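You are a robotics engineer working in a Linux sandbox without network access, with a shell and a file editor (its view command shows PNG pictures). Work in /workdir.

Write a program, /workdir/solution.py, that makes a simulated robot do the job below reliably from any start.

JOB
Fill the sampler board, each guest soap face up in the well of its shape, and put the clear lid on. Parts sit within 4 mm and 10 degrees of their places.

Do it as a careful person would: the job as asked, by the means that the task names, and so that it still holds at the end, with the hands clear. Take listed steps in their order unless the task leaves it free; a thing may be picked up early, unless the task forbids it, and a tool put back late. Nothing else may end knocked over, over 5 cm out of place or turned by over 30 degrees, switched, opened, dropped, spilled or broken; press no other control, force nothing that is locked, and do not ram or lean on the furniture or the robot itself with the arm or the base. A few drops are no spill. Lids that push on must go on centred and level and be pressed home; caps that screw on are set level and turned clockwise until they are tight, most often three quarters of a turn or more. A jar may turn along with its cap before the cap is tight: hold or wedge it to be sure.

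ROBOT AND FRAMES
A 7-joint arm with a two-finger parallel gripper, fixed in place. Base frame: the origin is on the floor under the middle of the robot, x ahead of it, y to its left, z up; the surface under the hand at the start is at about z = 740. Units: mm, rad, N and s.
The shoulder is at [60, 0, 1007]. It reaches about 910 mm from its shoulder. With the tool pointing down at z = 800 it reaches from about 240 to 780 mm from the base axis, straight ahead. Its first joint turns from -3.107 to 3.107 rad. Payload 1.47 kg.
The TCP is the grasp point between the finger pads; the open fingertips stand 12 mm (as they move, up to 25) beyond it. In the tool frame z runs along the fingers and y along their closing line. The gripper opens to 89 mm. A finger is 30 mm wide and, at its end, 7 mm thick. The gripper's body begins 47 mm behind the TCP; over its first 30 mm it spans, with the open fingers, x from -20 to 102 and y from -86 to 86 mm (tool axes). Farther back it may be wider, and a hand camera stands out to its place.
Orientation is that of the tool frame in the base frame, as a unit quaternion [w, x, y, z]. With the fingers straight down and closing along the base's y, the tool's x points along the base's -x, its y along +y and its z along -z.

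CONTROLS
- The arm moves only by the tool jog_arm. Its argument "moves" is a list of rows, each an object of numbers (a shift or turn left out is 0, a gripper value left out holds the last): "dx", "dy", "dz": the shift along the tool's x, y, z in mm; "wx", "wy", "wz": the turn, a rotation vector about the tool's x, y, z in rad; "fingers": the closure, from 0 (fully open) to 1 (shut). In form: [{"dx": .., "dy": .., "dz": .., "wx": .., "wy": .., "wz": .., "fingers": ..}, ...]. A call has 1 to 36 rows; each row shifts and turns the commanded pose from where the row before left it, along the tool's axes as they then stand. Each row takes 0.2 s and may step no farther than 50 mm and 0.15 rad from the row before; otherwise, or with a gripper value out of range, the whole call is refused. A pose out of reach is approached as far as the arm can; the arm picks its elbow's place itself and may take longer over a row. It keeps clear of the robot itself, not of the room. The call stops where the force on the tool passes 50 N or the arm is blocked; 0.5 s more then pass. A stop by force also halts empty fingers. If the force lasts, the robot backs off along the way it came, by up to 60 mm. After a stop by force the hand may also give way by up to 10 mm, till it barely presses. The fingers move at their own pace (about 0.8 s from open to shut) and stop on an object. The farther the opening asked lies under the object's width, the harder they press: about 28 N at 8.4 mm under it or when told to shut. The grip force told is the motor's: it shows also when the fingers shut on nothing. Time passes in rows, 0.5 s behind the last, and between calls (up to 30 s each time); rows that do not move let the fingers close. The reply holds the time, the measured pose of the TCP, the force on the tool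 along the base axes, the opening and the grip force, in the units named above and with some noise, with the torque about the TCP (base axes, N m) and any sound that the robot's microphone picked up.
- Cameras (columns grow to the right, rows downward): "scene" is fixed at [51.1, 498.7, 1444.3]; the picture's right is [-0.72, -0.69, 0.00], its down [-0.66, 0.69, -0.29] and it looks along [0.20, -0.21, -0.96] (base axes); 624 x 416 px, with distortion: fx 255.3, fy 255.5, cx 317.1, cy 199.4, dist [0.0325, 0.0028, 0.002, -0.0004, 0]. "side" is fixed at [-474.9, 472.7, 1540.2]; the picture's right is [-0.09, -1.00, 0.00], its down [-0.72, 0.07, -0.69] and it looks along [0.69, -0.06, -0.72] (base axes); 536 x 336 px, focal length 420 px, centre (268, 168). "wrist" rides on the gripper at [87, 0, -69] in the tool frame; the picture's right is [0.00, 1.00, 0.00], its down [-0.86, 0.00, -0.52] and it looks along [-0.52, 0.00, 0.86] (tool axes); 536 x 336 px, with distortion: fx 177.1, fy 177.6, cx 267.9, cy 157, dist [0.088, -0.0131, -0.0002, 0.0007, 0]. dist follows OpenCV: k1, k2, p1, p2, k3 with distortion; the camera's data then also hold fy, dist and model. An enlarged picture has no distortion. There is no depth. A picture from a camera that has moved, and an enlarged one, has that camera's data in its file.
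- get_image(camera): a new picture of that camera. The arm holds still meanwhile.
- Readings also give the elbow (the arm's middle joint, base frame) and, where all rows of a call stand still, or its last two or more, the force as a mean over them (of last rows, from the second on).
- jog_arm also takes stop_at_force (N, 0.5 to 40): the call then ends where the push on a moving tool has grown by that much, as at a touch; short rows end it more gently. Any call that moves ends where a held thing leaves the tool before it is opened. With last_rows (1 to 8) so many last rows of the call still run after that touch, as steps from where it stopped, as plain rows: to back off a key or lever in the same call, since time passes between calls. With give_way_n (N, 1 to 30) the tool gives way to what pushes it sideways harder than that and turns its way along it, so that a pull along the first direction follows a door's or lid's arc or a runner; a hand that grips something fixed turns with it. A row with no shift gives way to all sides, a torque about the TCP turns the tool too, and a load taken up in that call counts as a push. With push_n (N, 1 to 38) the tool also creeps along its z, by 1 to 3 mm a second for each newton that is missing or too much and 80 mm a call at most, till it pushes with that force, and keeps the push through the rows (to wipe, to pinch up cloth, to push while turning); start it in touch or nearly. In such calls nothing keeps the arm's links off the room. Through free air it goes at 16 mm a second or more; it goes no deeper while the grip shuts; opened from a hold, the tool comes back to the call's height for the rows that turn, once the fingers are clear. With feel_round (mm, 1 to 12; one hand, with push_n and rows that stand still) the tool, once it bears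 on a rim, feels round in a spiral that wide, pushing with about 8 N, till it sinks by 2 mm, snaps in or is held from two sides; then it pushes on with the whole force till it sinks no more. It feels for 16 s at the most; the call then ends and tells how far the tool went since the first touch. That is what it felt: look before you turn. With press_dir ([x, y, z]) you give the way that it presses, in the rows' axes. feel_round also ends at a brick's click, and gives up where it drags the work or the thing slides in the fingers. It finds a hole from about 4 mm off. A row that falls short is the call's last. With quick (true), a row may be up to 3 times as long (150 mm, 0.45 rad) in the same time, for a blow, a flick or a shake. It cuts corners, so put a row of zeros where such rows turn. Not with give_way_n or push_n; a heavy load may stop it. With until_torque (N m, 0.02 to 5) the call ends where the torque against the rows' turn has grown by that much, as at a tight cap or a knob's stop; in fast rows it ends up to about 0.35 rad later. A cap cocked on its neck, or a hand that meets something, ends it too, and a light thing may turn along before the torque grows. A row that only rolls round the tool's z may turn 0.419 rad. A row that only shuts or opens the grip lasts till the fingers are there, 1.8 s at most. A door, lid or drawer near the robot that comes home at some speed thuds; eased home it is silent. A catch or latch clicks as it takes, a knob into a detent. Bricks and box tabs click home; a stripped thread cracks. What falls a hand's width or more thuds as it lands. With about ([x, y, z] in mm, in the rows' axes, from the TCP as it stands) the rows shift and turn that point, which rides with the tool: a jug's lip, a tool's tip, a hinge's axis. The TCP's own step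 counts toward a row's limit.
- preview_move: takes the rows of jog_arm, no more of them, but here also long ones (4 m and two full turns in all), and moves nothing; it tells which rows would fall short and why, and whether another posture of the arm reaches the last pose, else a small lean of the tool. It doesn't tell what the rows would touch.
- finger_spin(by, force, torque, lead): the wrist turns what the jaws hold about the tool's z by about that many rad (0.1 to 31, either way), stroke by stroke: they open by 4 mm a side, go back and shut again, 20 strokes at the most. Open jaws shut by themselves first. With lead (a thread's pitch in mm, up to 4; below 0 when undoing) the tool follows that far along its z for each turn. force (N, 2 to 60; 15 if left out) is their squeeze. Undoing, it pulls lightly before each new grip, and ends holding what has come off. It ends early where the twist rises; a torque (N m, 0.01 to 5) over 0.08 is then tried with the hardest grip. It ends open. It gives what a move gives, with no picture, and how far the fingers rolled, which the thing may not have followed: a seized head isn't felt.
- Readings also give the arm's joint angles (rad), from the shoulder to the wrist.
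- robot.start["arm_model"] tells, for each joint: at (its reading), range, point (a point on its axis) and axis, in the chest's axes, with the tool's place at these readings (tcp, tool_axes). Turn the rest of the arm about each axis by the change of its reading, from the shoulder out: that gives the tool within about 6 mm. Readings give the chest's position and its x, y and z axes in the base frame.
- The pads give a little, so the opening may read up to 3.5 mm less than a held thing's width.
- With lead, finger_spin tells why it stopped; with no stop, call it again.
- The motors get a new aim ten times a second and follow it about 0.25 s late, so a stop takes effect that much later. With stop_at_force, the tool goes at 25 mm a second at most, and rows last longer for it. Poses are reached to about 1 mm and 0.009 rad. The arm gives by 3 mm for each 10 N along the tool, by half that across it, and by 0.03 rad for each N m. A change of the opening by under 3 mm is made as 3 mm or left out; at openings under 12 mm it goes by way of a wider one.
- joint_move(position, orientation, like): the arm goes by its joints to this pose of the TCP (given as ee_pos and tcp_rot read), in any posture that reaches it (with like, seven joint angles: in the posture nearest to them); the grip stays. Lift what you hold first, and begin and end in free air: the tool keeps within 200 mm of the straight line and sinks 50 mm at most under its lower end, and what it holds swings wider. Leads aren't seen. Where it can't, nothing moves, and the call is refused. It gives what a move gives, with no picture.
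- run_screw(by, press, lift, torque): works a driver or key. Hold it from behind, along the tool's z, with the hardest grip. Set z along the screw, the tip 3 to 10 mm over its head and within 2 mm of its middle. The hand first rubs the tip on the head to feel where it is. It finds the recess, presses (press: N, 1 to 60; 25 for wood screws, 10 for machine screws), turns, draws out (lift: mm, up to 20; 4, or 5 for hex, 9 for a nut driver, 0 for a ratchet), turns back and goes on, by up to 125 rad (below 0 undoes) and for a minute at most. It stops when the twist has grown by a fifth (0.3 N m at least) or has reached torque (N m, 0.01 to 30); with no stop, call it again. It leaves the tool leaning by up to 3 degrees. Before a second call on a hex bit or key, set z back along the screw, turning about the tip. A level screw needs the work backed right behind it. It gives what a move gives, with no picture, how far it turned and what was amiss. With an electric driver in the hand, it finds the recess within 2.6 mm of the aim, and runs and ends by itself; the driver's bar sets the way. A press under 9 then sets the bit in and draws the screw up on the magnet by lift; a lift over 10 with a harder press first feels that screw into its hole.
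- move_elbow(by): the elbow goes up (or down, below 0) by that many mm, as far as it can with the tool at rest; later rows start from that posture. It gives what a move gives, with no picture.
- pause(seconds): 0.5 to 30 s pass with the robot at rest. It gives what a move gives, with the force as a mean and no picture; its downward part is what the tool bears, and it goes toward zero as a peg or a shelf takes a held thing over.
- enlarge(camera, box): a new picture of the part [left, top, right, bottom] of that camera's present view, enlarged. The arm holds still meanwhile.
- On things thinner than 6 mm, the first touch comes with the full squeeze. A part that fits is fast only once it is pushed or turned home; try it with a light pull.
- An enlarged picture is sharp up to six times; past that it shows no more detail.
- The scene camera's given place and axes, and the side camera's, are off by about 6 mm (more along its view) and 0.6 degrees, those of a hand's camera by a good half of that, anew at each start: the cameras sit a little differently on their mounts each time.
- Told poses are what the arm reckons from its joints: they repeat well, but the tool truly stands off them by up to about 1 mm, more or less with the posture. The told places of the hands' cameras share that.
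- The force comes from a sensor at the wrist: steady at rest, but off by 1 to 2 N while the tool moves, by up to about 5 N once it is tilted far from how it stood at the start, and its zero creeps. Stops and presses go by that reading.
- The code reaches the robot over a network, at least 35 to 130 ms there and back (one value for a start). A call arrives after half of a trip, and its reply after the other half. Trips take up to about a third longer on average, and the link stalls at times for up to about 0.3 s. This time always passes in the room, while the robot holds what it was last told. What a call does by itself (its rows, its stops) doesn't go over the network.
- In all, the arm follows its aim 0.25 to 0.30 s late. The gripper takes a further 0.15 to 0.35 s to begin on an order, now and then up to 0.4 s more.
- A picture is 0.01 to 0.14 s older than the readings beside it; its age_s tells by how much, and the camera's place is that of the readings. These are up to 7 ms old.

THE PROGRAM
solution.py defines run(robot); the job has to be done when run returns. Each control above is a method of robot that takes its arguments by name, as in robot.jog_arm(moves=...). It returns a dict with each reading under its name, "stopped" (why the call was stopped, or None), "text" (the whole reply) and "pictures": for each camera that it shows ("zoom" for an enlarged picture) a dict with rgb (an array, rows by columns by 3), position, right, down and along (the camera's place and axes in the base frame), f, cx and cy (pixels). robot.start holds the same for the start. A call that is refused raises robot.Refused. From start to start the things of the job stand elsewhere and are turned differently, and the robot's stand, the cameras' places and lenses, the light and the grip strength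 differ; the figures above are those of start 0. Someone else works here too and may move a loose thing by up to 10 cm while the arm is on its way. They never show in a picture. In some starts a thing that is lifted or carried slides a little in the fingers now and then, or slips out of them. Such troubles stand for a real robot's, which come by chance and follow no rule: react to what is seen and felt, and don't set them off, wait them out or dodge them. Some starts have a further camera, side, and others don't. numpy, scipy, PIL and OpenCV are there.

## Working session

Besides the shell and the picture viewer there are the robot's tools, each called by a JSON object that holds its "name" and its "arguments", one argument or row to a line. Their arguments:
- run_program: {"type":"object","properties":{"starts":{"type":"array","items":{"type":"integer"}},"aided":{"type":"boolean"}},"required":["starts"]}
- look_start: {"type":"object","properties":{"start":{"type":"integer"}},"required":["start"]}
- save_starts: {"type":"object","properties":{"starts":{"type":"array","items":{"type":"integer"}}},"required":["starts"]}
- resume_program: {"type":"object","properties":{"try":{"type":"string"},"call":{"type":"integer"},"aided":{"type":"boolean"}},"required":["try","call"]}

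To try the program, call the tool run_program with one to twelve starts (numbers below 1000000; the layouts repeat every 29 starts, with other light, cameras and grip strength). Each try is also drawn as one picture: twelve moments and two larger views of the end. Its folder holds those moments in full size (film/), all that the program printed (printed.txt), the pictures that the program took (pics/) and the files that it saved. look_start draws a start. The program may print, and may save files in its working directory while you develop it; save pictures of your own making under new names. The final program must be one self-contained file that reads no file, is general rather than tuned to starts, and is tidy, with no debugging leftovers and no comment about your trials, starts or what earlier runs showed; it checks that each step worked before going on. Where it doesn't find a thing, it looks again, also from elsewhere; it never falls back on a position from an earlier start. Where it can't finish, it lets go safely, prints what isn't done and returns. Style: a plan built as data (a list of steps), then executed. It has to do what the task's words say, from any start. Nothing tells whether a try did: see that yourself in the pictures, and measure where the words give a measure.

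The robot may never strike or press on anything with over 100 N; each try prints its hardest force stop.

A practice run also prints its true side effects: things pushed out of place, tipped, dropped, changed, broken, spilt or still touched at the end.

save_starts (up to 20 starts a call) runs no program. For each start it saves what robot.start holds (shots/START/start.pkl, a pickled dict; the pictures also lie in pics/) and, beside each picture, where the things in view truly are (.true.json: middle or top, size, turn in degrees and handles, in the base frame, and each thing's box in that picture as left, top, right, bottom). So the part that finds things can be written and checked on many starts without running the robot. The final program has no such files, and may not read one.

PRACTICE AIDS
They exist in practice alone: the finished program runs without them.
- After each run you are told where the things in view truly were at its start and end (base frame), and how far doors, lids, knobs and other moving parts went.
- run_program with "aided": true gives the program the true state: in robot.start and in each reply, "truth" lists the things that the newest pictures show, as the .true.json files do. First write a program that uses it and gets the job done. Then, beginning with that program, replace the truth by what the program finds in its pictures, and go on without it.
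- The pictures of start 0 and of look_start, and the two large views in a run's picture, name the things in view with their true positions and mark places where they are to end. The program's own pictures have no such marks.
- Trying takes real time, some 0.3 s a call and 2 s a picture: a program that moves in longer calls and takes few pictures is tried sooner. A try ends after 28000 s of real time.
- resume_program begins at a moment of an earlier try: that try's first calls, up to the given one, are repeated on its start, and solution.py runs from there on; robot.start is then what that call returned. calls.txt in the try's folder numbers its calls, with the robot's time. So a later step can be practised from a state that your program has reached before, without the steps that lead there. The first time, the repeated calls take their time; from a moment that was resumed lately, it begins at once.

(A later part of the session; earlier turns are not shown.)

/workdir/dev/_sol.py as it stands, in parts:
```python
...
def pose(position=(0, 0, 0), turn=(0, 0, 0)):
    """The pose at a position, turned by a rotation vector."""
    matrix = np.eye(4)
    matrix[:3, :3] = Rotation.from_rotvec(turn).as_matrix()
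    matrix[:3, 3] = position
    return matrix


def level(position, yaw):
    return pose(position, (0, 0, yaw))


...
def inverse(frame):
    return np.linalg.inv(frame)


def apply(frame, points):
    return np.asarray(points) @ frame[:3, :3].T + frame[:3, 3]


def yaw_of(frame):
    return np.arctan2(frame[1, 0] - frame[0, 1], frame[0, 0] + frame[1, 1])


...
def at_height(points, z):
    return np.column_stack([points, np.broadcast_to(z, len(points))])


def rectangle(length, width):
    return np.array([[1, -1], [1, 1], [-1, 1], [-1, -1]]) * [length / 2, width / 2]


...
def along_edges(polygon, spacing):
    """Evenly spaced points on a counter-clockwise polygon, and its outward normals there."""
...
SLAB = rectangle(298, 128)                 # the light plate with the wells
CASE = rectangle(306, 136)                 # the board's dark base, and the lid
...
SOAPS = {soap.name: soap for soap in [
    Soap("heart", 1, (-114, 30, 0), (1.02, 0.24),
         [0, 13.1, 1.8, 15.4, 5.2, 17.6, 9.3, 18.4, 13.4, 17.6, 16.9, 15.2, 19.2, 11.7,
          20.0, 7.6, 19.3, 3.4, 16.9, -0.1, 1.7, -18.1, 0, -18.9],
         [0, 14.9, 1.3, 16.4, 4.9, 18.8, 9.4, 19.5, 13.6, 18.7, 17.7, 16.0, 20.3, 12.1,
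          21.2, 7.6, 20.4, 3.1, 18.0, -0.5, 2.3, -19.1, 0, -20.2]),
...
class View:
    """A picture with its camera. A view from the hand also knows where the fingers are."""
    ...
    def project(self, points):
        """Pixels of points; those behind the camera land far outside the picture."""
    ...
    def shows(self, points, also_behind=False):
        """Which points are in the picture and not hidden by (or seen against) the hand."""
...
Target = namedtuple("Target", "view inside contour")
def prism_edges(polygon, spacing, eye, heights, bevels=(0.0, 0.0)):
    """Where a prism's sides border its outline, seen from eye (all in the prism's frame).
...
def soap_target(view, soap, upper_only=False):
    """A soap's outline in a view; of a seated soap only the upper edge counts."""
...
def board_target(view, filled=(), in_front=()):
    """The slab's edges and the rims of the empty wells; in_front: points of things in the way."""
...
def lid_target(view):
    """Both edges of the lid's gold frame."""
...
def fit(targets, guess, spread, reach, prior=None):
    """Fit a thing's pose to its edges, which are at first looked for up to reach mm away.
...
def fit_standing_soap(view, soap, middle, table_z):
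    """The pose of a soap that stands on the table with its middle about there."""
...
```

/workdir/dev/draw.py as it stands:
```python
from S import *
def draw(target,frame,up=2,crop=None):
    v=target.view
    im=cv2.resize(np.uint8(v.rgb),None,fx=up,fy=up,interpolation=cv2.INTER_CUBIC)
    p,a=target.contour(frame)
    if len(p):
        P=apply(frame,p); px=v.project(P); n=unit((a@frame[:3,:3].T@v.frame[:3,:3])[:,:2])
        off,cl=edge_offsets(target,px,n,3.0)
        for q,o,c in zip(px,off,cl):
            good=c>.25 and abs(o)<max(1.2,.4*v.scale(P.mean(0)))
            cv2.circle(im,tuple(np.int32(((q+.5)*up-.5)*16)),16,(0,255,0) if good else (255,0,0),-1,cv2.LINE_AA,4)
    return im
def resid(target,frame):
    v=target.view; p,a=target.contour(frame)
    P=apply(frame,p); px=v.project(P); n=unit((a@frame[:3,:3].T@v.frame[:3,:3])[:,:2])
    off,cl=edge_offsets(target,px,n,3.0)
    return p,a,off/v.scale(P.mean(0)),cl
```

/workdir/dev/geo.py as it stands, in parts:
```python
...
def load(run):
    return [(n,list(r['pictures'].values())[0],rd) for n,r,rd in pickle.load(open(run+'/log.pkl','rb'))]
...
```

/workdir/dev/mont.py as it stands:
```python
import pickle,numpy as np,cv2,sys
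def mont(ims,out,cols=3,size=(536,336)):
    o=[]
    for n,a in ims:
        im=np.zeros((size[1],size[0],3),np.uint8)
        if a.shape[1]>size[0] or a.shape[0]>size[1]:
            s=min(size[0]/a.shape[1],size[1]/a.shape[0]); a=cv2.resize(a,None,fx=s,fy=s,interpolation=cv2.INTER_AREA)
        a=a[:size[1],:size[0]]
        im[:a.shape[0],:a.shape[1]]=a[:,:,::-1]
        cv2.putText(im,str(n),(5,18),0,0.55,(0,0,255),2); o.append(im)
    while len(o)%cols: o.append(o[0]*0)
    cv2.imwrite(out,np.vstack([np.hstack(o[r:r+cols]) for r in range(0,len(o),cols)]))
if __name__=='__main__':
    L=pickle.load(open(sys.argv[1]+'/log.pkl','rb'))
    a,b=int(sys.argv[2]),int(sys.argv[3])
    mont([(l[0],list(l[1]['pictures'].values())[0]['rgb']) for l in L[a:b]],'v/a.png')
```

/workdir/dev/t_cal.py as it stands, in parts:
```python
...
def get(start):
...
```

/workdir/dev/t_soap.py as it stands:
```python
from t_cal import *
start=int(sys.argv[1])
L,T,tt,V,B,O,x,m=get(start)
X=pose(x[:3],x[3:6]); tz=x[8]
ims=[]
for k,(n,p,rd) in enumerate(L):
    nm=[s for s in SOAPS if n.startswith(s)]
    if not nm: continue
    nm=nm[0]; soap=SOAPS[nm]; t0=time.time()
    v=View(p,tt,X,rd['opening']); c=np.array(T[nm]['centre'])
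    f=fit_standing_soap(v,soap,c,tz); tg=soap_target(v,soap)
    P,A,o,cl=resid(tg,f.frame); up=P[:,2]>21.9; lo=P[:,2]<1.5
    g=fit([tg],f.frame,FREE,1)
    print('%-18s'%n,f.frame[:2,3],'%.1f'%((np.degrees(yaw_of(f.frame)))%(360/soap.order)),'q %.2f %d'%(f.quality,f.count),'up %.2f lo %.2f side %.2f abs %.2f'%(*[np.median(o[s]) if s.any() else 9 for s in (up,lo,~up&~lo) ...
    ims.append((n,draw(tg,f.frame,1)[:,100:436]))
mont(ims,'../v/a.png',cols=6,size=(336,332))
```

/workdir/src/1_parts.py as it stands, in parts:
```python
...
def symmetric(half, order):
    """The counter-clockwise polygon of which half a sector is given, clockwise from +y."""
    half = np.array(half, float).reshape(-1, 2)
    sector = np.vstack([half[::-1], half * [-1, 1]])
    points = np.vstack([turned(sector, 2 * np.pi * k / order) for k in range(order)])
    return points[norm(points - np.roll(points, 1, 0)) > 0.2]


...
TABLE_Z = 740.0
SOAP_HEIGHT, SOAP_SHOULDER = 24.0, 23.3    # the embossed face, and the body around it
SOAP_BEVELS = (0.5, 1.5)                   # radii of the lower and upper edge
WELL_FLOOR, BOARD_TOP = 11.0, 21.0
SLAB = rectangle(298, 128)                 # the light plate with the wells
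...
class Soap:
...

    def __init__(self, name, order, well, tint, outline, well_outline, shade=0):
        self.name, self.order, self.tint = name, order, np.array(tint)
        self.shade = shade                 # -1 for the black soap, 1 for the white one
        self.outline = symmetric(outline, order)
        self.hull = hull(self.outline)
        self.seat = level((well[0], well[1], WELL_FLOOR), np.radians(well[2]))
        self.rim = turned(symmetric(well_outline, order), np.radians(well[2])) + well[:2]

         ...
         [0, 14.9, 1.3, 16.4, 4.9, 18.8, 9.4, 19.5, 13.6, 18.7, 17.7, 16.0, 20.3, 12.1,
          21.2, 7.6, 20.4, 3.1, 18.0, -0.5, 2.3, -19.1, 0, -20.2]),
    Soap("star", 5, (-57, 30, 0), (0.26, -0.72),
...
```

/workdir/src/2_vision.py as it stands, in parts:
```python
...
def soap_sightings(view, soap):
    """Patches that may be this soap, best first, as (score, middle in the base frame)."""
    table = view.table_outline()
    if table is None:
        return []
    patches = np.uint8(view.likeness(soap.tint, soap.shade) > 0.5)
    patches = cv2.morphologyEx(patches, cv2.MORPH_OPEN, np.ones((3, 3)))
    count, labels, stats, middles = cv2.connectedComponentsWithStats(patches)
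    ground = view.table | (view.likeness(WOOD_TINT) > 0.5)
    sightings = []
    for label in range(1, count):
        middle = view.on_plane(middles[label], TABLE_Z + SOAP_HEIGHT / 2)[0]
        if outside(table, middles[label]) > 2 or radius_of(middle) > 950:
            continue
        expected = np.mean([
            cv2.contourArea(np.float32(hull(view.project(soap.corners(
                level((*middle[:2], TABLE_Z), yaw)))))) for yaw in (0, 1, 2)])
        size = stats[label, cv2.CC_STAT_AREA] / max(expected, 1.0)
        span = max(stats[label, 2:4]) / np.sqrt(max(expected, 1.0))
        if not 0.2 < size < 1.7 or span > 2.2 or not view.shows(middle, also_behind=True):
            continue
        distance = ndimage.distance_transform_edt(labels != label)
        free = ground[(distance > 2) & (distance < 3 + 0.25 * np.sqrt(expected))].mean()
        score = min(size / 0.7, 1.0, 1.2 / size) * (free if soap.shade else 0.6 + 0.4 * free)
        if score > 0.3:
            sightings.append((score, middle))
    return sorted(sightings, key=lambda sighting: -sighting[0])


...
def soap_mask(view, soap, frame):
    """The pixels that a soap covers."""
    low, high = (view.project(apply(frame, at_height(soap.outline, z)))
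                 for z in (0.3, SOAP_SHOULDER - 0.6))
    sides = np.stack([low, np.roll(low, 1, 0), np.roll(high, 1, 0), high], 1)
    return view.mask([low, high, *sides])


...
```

View /workdir/v/a.png

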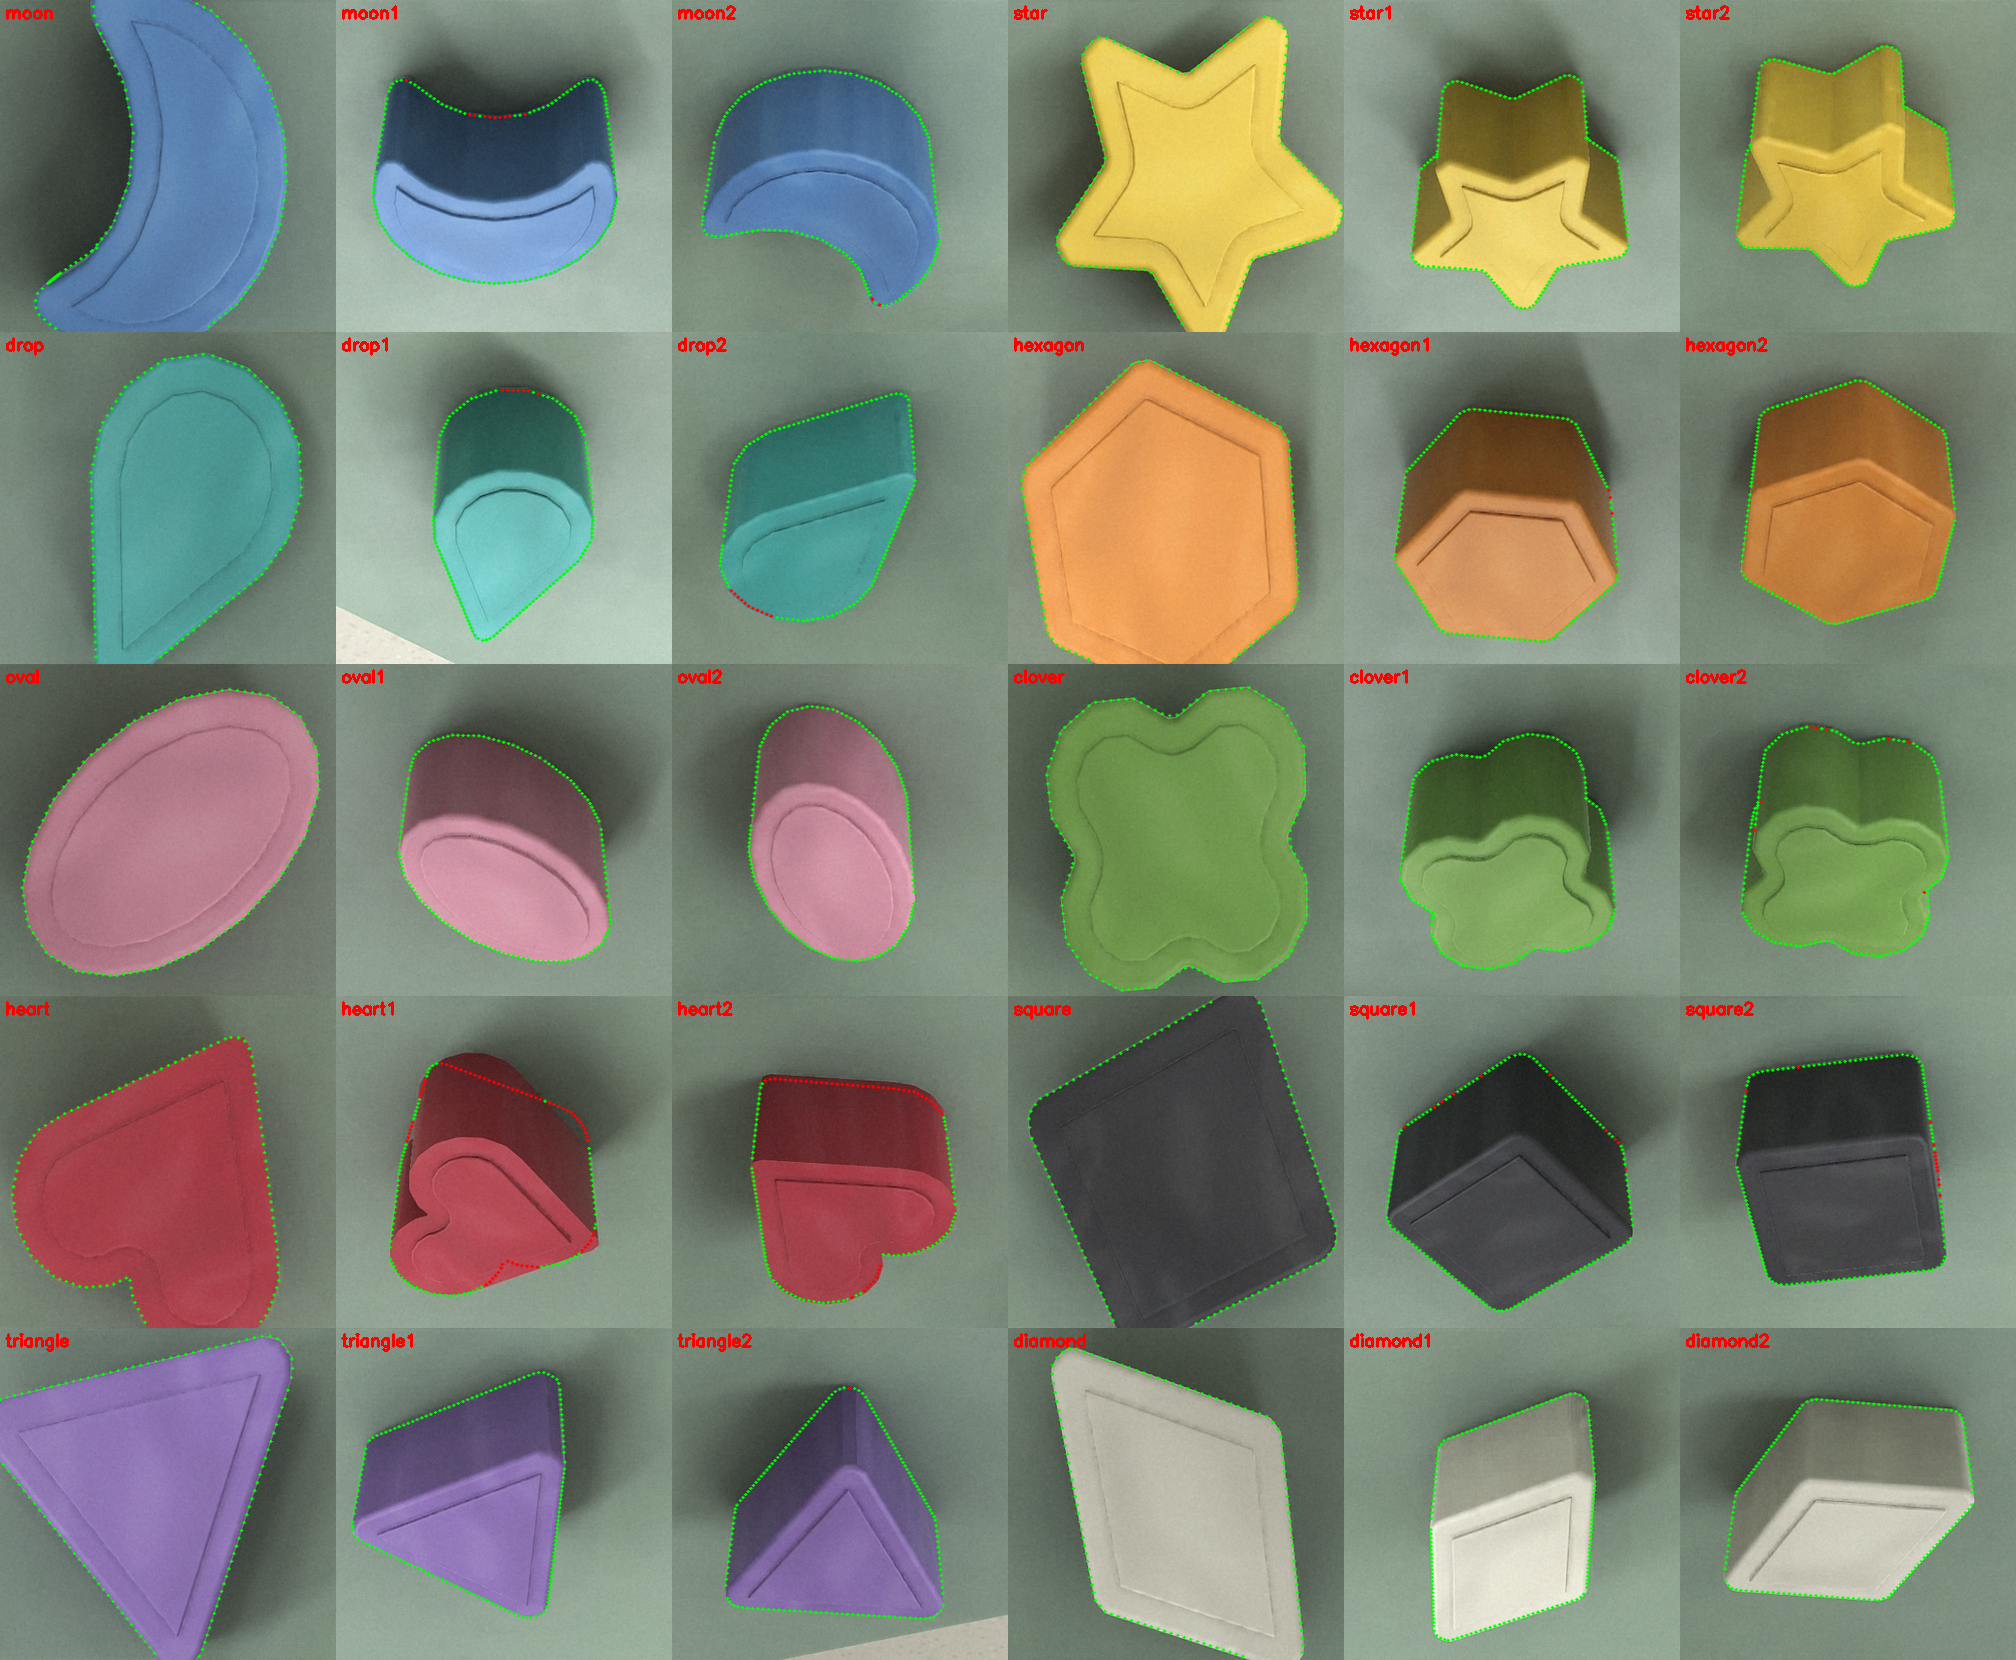

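```bash
cd /workdir && cat > dev/t_soap2.py <<'E'
from t_cal import *
L,T,tt,V,B,O,x,m=get(13)
X=pose(x[:3],x[3:6]); tz=x[8]
D={n:(p,rd) for n,p,rd in L}
ims=[]
for nm,soap in SOAPS.items():
    vs=[View(D[nm+k][0],tt,X,89) for k in ('','1','2')]
    f=fit_standing_soap(vs[0],soap,np.array(T[nm]['centre']),tz)
    tg=[soap_target(v,soap) for v in vs]
    ims.append((nm,np.uint8(np.dstack([tg[1].inside]*3)*255)[:,100:436]))
    best=[]
    for sh,b0,b1 in [(23.3,.5,1.5),(23.3,0,1.5),(23.6,0,1.5),(23.3,0,1.0),(23.6,0,2),(24,0,2),(24,0,1.5),(23.3,0,0),(24,0,0),(23.6,.5,1.5),(24,1,1.5),(24,1.5,1.5),(23.6,0,0)]:
        _sol.SOAP_SHOULDER=sh;_sol.SOAP_BEVELS=(b0,b1)
        r=[]
        for t in tg:
            g=fit([t],f.frame,(1,1,.3,.001,.001,.01),2); P,A,o,cl=resid(t,g.frame); r.append(np.minimum(np.abs(o),.5).mean())
        best.append((round(np.mean(r),3),sh,b0,b1))
    print(nm,[tuple(map(float,b)) for b in sorted(best)[:4]])
mont(ims,'../v/a.png',cols=5,size=(336,332))
E
cd dev && python3 t_soap2.py
```

```text
Traceback (most recent call last):
  File "/workdir/dev/t_soap2.py", line 13, in <module>
    _sol.SOAP_SHOULDER=sh;_sol.SOAP_BEVELS=(b0,b1)
    ^^^^
NameError: name '_sol' is not defined
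```

View /workdir/v/a.png

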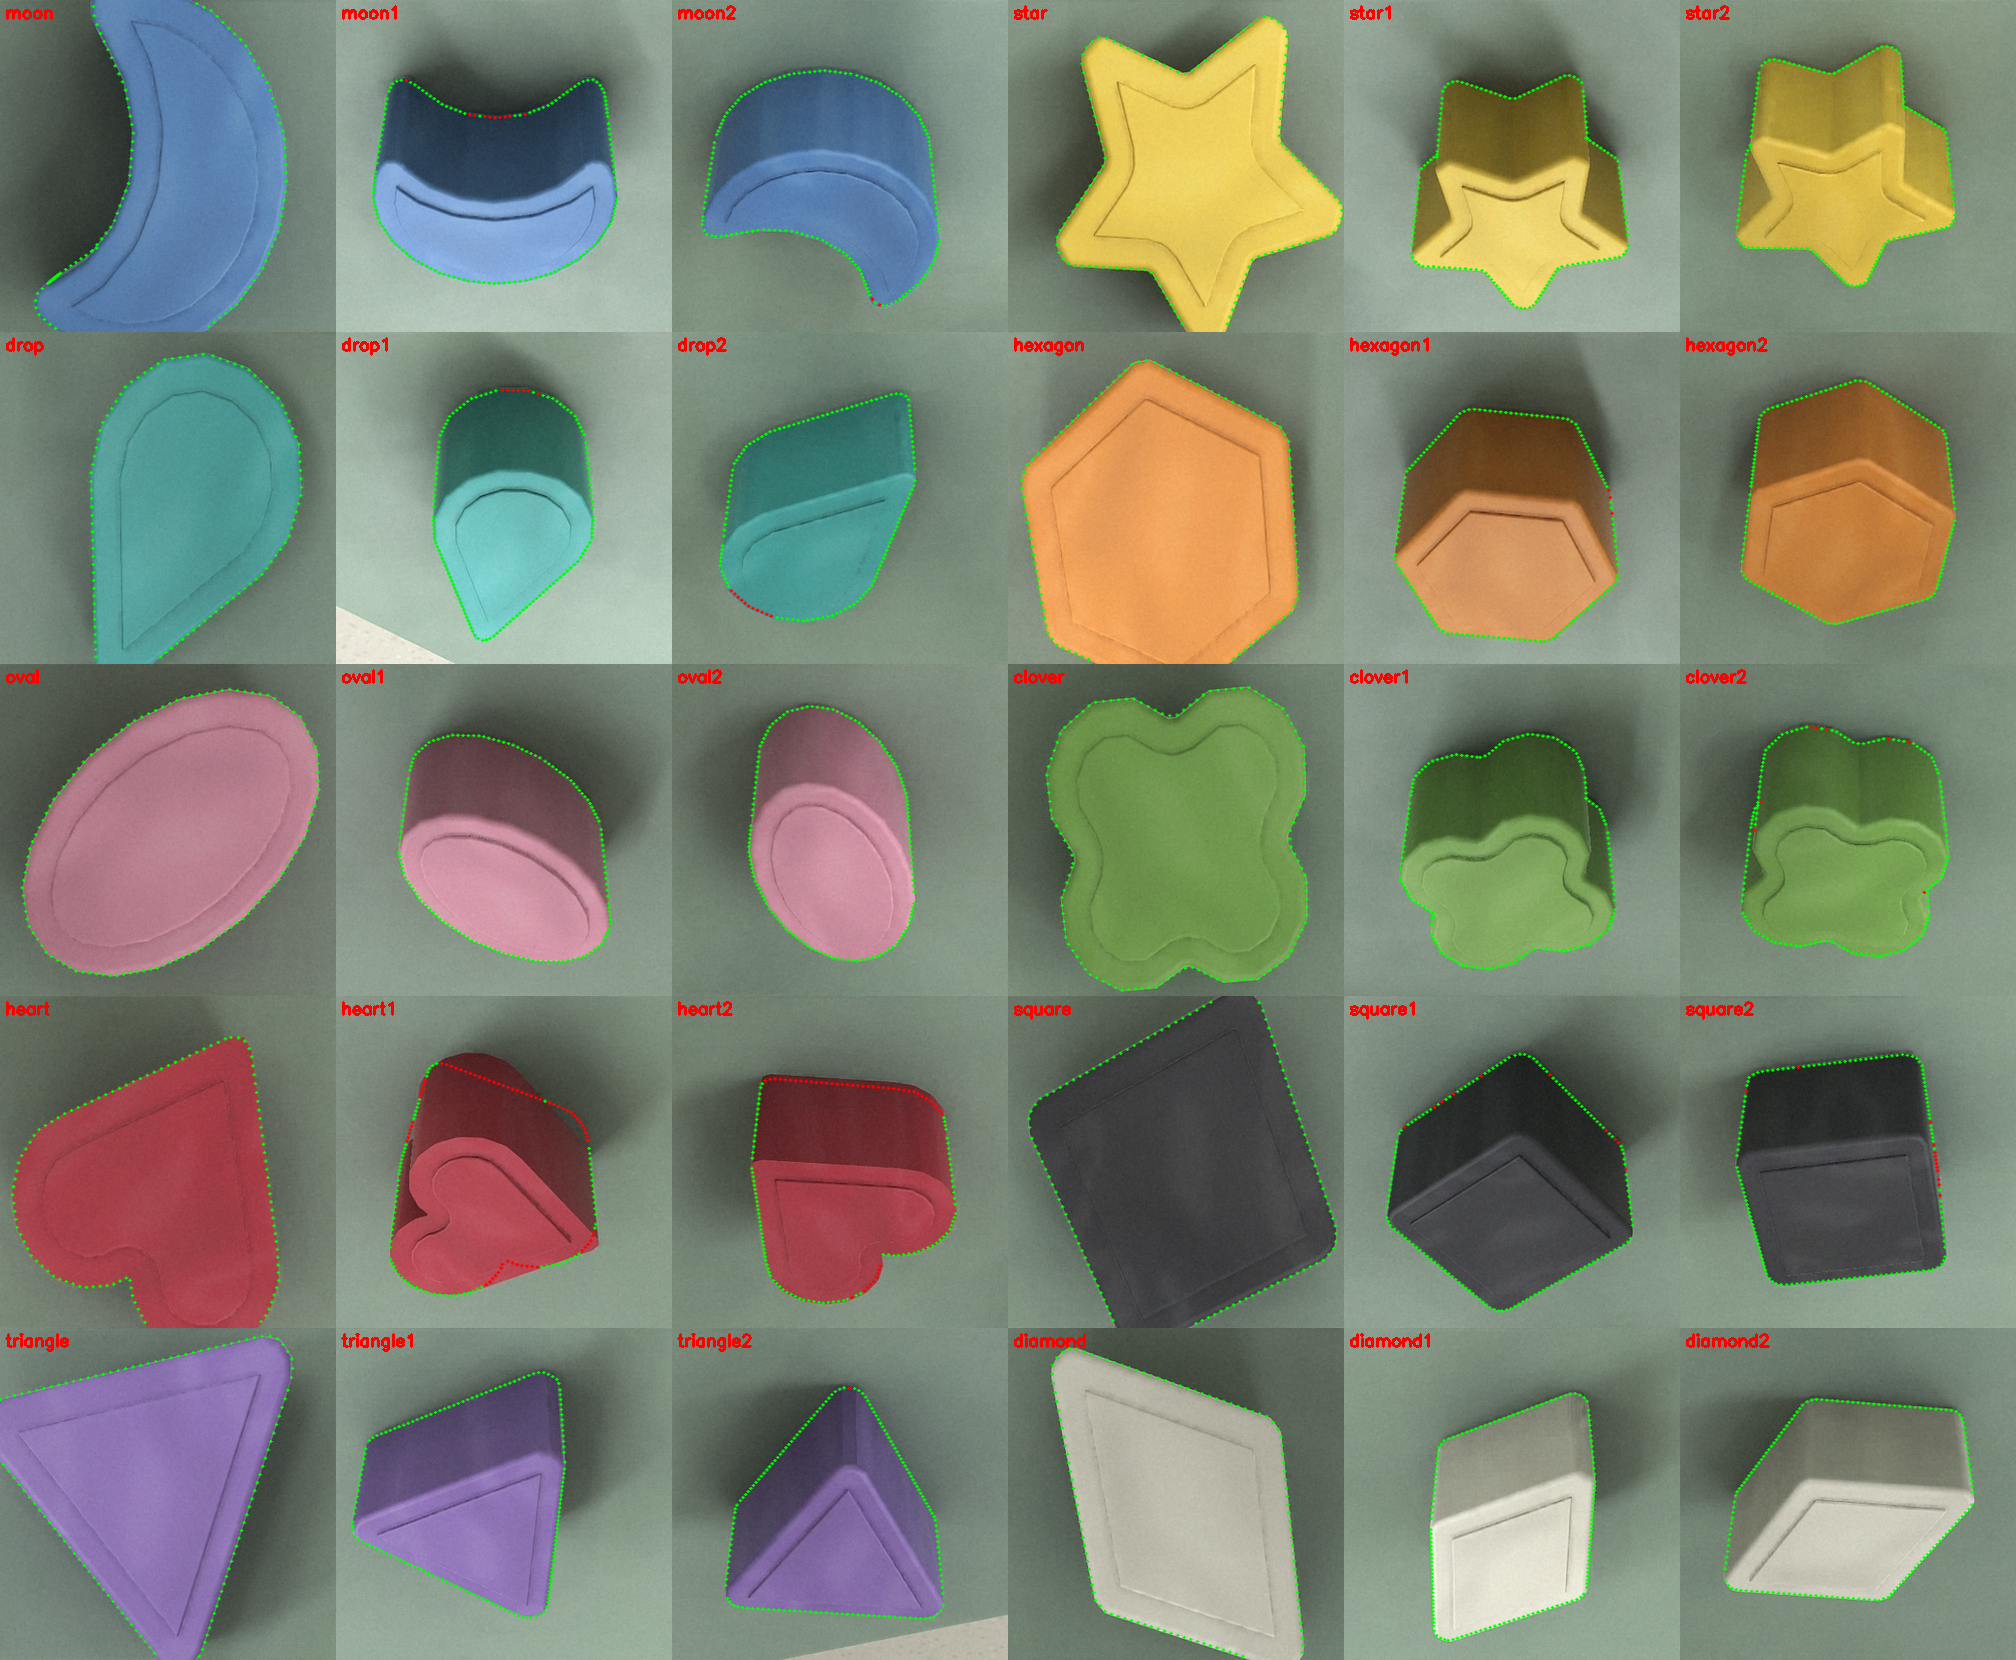

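```bash
cd /workdir/dev && sed -i '1a import _sol' t_soap2.py && python3 t_soap2.py
```

```text
heart [(0.063, 23.6, 0.0, 0.0), (0.068, 24.0, 0.0, 0.0), (0.081, 23.3, 0.0, 0.0), (0.101, 24.0, 0.0, 1.5)]
star [(0.046, 24.0, 1.0, 1.5), (0.054, 23.6, 0.5, 1.5), (0.058, 23.3, 0.0, 1.0), (0.058, 23.6, 0.0, 1.5)]
hexagon [(0.037, 24.0, 1.0, 1.5), (0.041, 23.6, 0.5, 1.5), (0.043, 24.0, 1.5, 1.5), (0.048, 23.3, 0.0, 1.0)]
oval [(0.037, 24.0, 1.0, 1.5), (0.041, 23.3, 0.0, 1.0), (0.042, 23.6, 0.0, 1.5), (0.042, 24.0, 0.0, 2.0)]
moon [(0.076, 24.0, 0.0, 1.5), (0.08, 24.0, 0.0, 2.0), (0.085, 23.6, 0.0, 1.5), (0.086, 24.0, 1.0, 1.5)]
clover [(0.076, 23.3, 0.0, 1.0), (0.079, 23.6, 0.0, 1.5), (0.08, 24.0, 0.0, 1.5), (0.08, 24.0, 1.0, 1.5)]
drop [(0.051, 24.0, 0.0, 1.5), (0.069, 24.0, 0.0, 2.0), (0.07, 23.3, 0.0, 1.0), (0.073, 23.6, 0.0, 1.5)]
square [(0.052, 23.3, 0.0, 1.0), (0.054, 23.6, 0.0, 1.5), (0.059, 24.0, 0.0, 2.0), (0.063, 24.0, 1.0, 1.5)]
triangle [(0.042, 24.0, 1.0, 1.5), (0.047, 24.0, 1.5, 1.5), (0.05, 23.6, 0.5, 1.5), (0.054, 23.3, 0.0, 1.0)]
diamond [(0.044, 24.0, 1.0, 1.5), (0.052, 23.3, 0.0, 1.0), (0.056, 23.6, 0.0, 1.5), (0.059, 24.0, 0.0, 2.0)]
```

```bash
cd /workdir && python3 - <<'E'
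s=open('src/1_parts.py').read()
s=s.replace('''SOAP_HEIGHT, SOAP_SHOULDER = 24.0, 23.3    # the embossed face, and the body around it
SOAP_BEVELS = (0.5, 1.5)                   # radii of the lower and upper edge
''','''SOAP_HEIGHT = 24.0
''')
s=s.replace('''well_outline, shade=0):''','''well_outline, shade=0, bevels=(0.7, 1.5)):''')
s=s.replace('''        self.outline = symmetric(outline, order)
''','''        self.bevels = bevels               # radii of the lower and the upper edge
        self.outline = symmetric(outline, order)
''')
s=s.replace("2.3, -19.1, 0, -20.2]),","2.3, -19.1, 0, -20.2], bevels=(0, 0)),")
open('src/1_parts.py','w').write(s)
s=open('src/2_vision.py').read()
s=s.replace("(0.3, SOAP_SHOULDER - 0.6)","(0.3, SOAP_HEIGHT - 0.6)").replace("SOAP_SHOULDER","SOAP_HEIGHT").replace("SOAP_BEVELS","soap.bevels")
open('src/2_vision.py','w').write(s)
E
cd dev && python3 t_soap.py 13 | grep -E "heart|moon|square" ; python3 mont.py ../runs/007_start14 35 52 2>&1 | tail -1; python3 - <<'E'
from geo import load
from mont import mont
L=load('../runs/007_start14')
mont([(n,p['rgb']) for n,p,_ in L[34:52]],'../v/a.png')
E
```

```text
moon               [ 652.357 -110.322] 333.9 q 1.00 108 up 0.04 lo -0.17 side 0.09 abs 0.07 free [-0.304 -0.868  0.532 -2.39   0.716 -0.078] 0.24
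moon1              [ 652.238 -110.315] 334.0 q 1.00 161 up 0.04 lo 0.07 side 0.05 abs 0.07 free [ 0.118  0.287  0.332 -0.07   0.12  -0.096] 0.28
moon2              [ 652.19  -110.112] 334.4 q 1.00 161 up 0.02 lo 0.03 side -0.00 abs 0.05 free [ 0.024 -0.178  0.232  0.08  -0.048 -0.079] 0.23
heart              [480.925 319.536] 98.4 q 1.00 105 up -0.04 lo 9.00 side 9.00 abs 0.04 free [ 0.036  0.029 -0.507  0.021 -0.058  0.069] 0.26
heart1             [480.985 319.506] 98.3 q 1.00 146 up -0.03 lo -0.04 side -0.06 abs 0.04 free [ 0.135 -0.315 -0.286 -0.355 -0.193  0.025] 0.25
heart2             [480.859 319.662] 98.3 q 1.00 150 up -0.01 lo 0.01 side -0.14 abs 0.04 free [-0.122  0.148 -0.168  0.227  0.059 -0.066] 0.26
square             [402.923 278.902] 63.9 q 1.00 110 up -0.04 lo 9.00 side 9.00 abs 0.04 free [ 0.086 -0.127 -0.393 -0.362 -0.198 -0.044] 0.21
square1            [403.282 278.457] 63.8 q 0.93 158 up -0.05 lo -0.06 side -0.17 abs 0.07 free [ 0.157 -0.362 -0.5    0.477  0.25  -0.026] 0.22
square2            [402.776 279.298] 63.7 q 0.92 158 up -0.05 lo -0.06 side -0.07 abs 0.06 free [ 0.15   0.168 -0.106  0.23  -1.148 -0.496] 0.21
```

View /workdir/v/a.png

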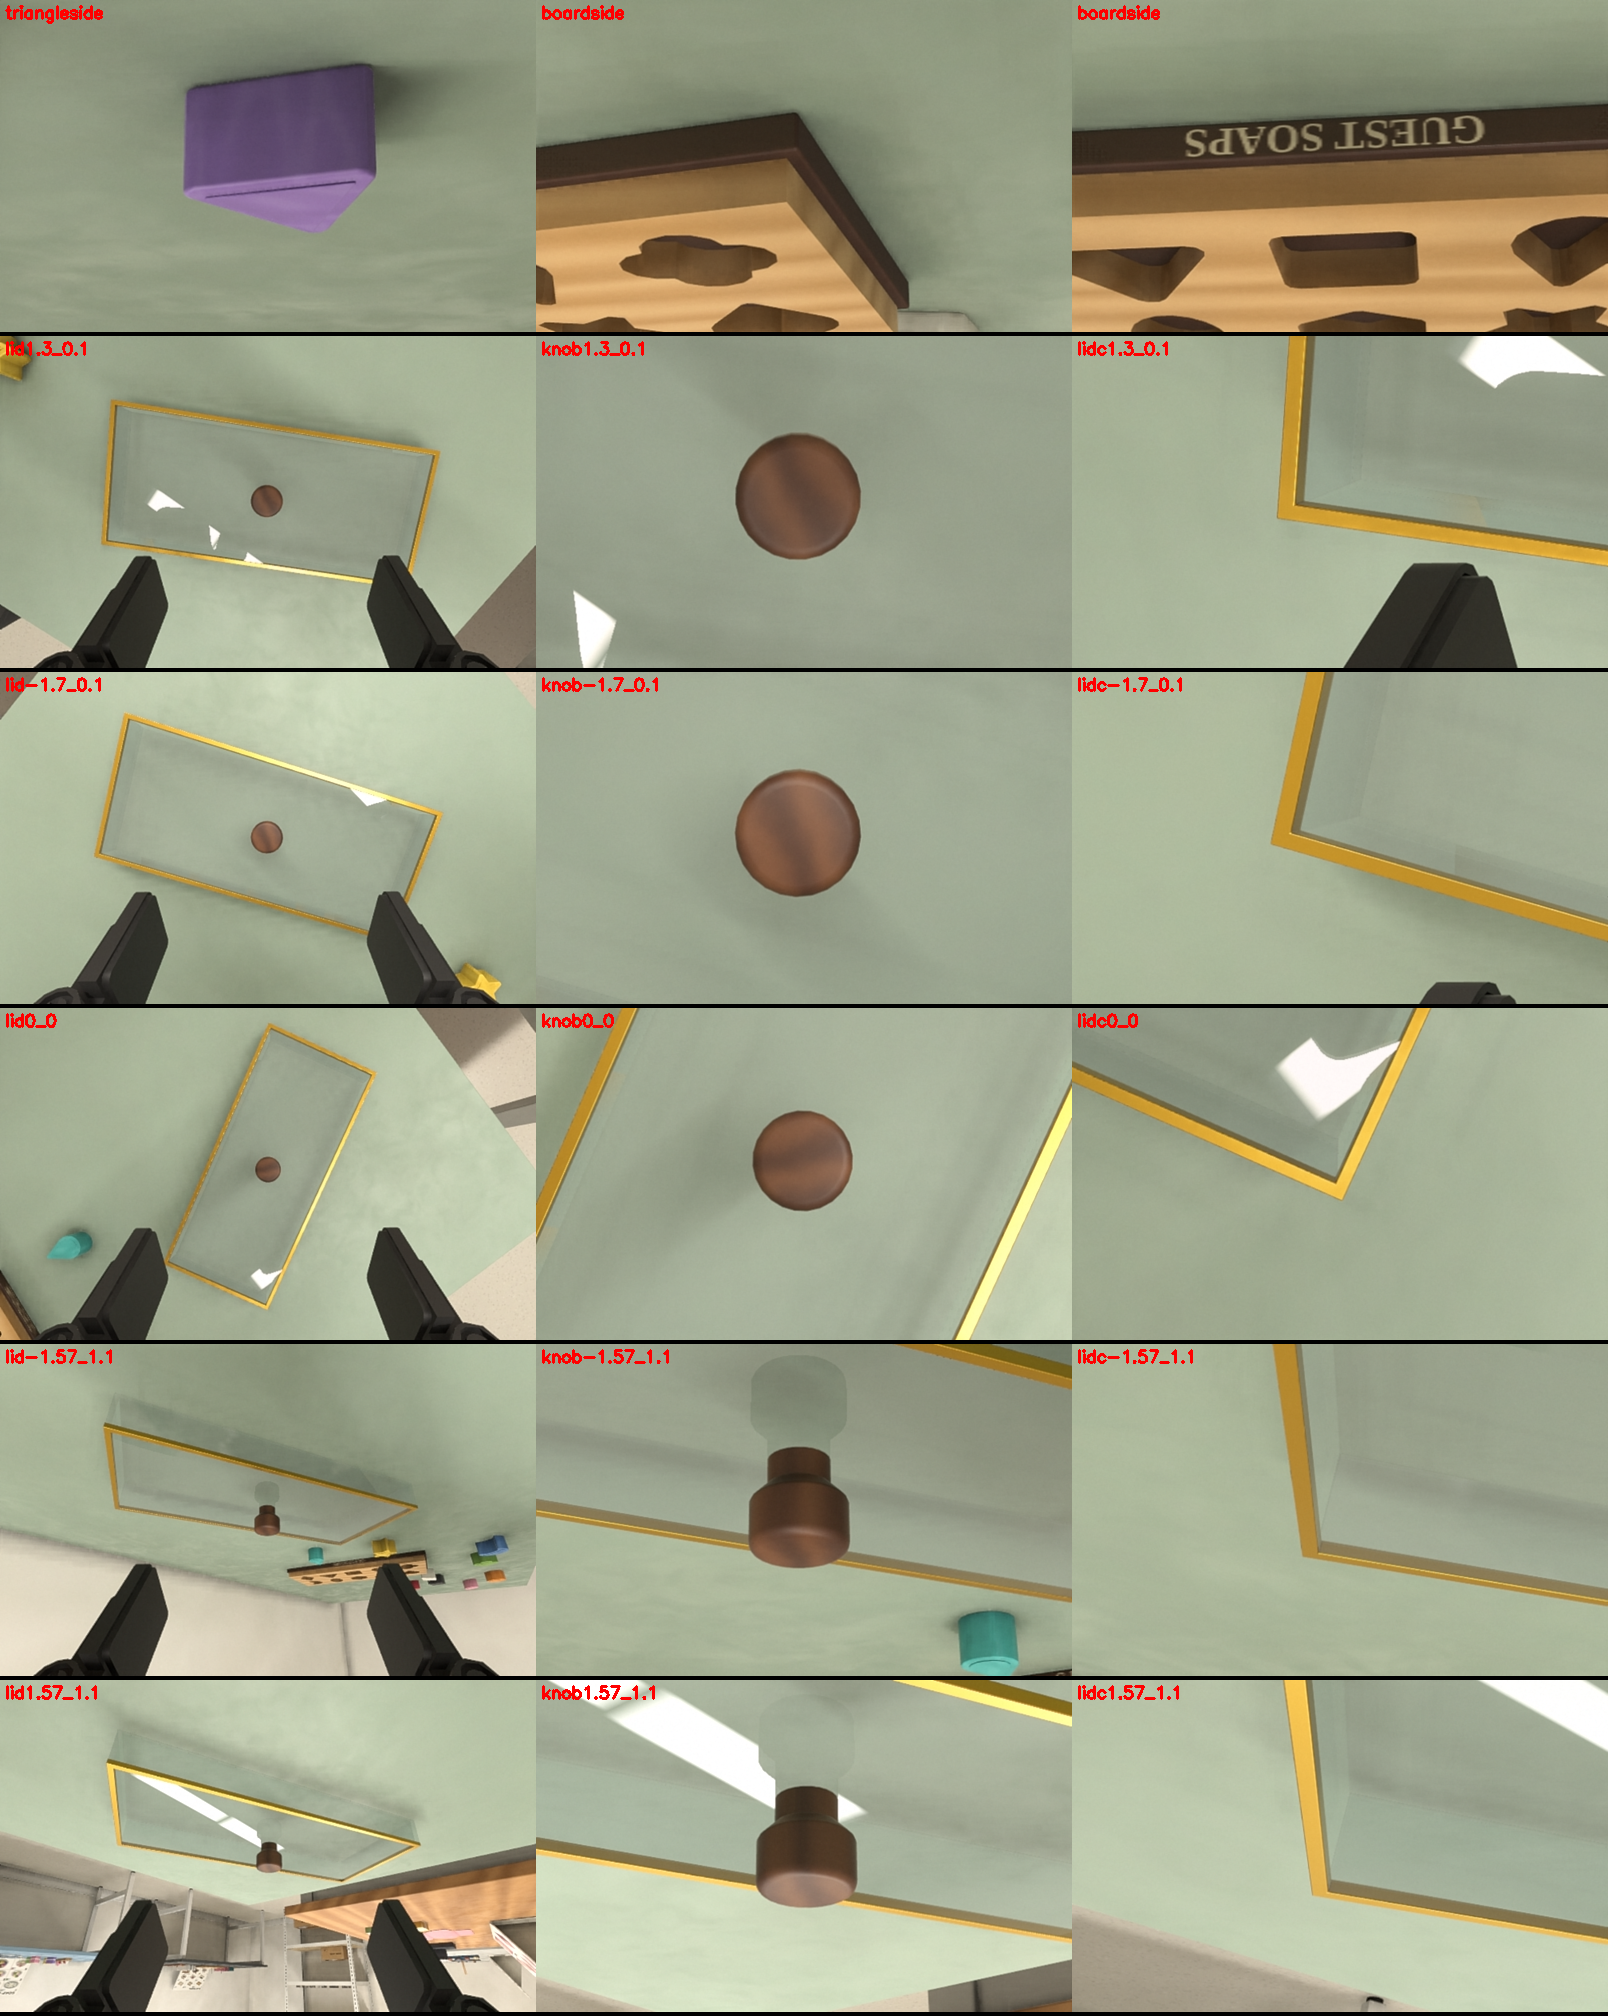

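```bash
cd /workdir && cat > dev/t_lid.py <<'E'
from t_cal import *
import _sol
for start in (13,14):
    L,T,tt,V,B,O,x,m=get(start)
    X=pose(x[:3],x[3:6]); tz=x[8]
    vs=[View(p,tt,X,89) for n,p,rd in L if n.startswith(('lid','knob'))]
    g=level((*T['clear']['centre'][:2],tz),np.radians(T['clear']['yaw']))
    def tgt(view,par):
        def contour(frame):
            eye=apply(inverse(frame),view.eye)
            o,a,_=prism_edges(rectangle(*par[:2]),2.0,eye,par[2:4])
            k=view.shows(apply(frame,o)); return o[k],a[k]
        return Target(view,lid_target(view).inside,contour)
    par=np.array([306,136,28,31.])
    for it in range(4):
        f=fit([tgt(v,par) for v in vs],g,(20,20,.01,.0001,.0001,.5),4); g=f.frame
        A=[];b=[]
        for v in vs:
            t=tgt(v,par)
            if len(t.contour(g)[0])<10: continue
            P,N,o,c=resid(t,g); k=c>.3
            ends=np.abs(np.abs(P[:,0])-par[0]/2)<1e-3; up=P[:,2]>par[3]-.01
            A.append(np.c_[np.abs(N[:,0])/2*ends,np.abs(N[:,1])/2*~ends,N[:,2]*~up,N[:,2]*up][k]); b.append(o[k])
        A=np.vstack(A);b=np.hstack(b); w=1/(1+(b/.5)**2)
        par=par+np.linalg.lstsq(A*w[:,None],b*w,rcond=None)[0]; print(par,f.quality,np.median(np.abs(b)),g[:3,3],np.degrees(yaw_of(g)))
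ims=[]
def lines(v,frame,polys,up=2):
    im=cv2.resize(np.uint8(v.rgb),None,fx=up,fy=up,interpolation=cv2.INTER_CUBIC)
    for P,c in polys:
        cv2.polylines(im,[np.int32(((v.project(apply(frame,P))+.5)*up-.5)*16)],True,c,1,cv2.LINE_AA,4)
    return im
circ=lambda r,z: at_height(np.c_[np.cos(np.arange(40)*np.pi/20),np.sin(np.arange(40)*np.pi/20)]*r,z)
b=level(x[6:9],x[9])
ims.append(('knob',lines(vs[10],g,[(circ(14,61),(255,0,0)),(circ(14,45),(0,0,255)),(circ(9,31),(0,255,0))])))
ims.append(('knobtop',lines(vs[1],g,[(circ(14,58),(255,0,0))])))
for k in (35,36):
    v=View(L[k][1],tt,X,89); f=fit([board_target(v)],b,(1,1,1,.002,.002,.002),2).frame
    ims.append(('b',lines(v,f,[(at_height(along_edges(SLAB,1)[0],21),(255,0,0)),(at_height(along_edges(SLAB,1)[0],9),(0,0,255)),(at_height(along_edges(CASE,1)[0],0),(0,255,0)),(at_height(along_edges(CASE,1)[0],9),(0,255,0))]+[(at_height(s.rim,9),(0,255,255)) for s in SOAPS.values()])))
mont(ims,'../v/a.png',cols=2,size=(1072,664))
E
cd dev && python3 t_lid.py
```

```text
[306.221 136.118  30.606  31.303] 0.40672622175512346 0.9562685877920886 [ 414.337 -356.     740.972] -175.747911002968
[306.283 136.222  30.812  31.478] 0.5611548556430446 0.729647654601051 [ 414.077 -355.979  740.979] -175.75610328045192
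[306.301 136.303  31.003  31.732] 0.5900262467191602 0.6590915427491619 [ 414.027 -355.918  740.987] -175.74147443285204
[306.096 136.27   31.042  32.199] 0.6638655462184874 0.6387517297786814 [ 413.968 -355.867  740.994] -175.720988919519
[305.168 135.635  28.27   32.241] 0.45186781609195403 0.7172176964010368 [ 477.636 -327.284  740.708] 117.67089623085263
[304.964 135.626  28.447  32.692] 0.5142035239122618 0.4127036754646248 [ 477.569 -327.417  740.72 ] 117.61644991260921
[305.082 135.769  28.653  32.809] 0.595255212077642 0.31299394288665094 [ 477.523 -327.562  740.732] 117.58817770730671
[305.396 135.969  28.8    32.836] 0.6386192017259978 0.310732237974669 [ 477.532 -327.766  740.741] 117.5485355753107
```

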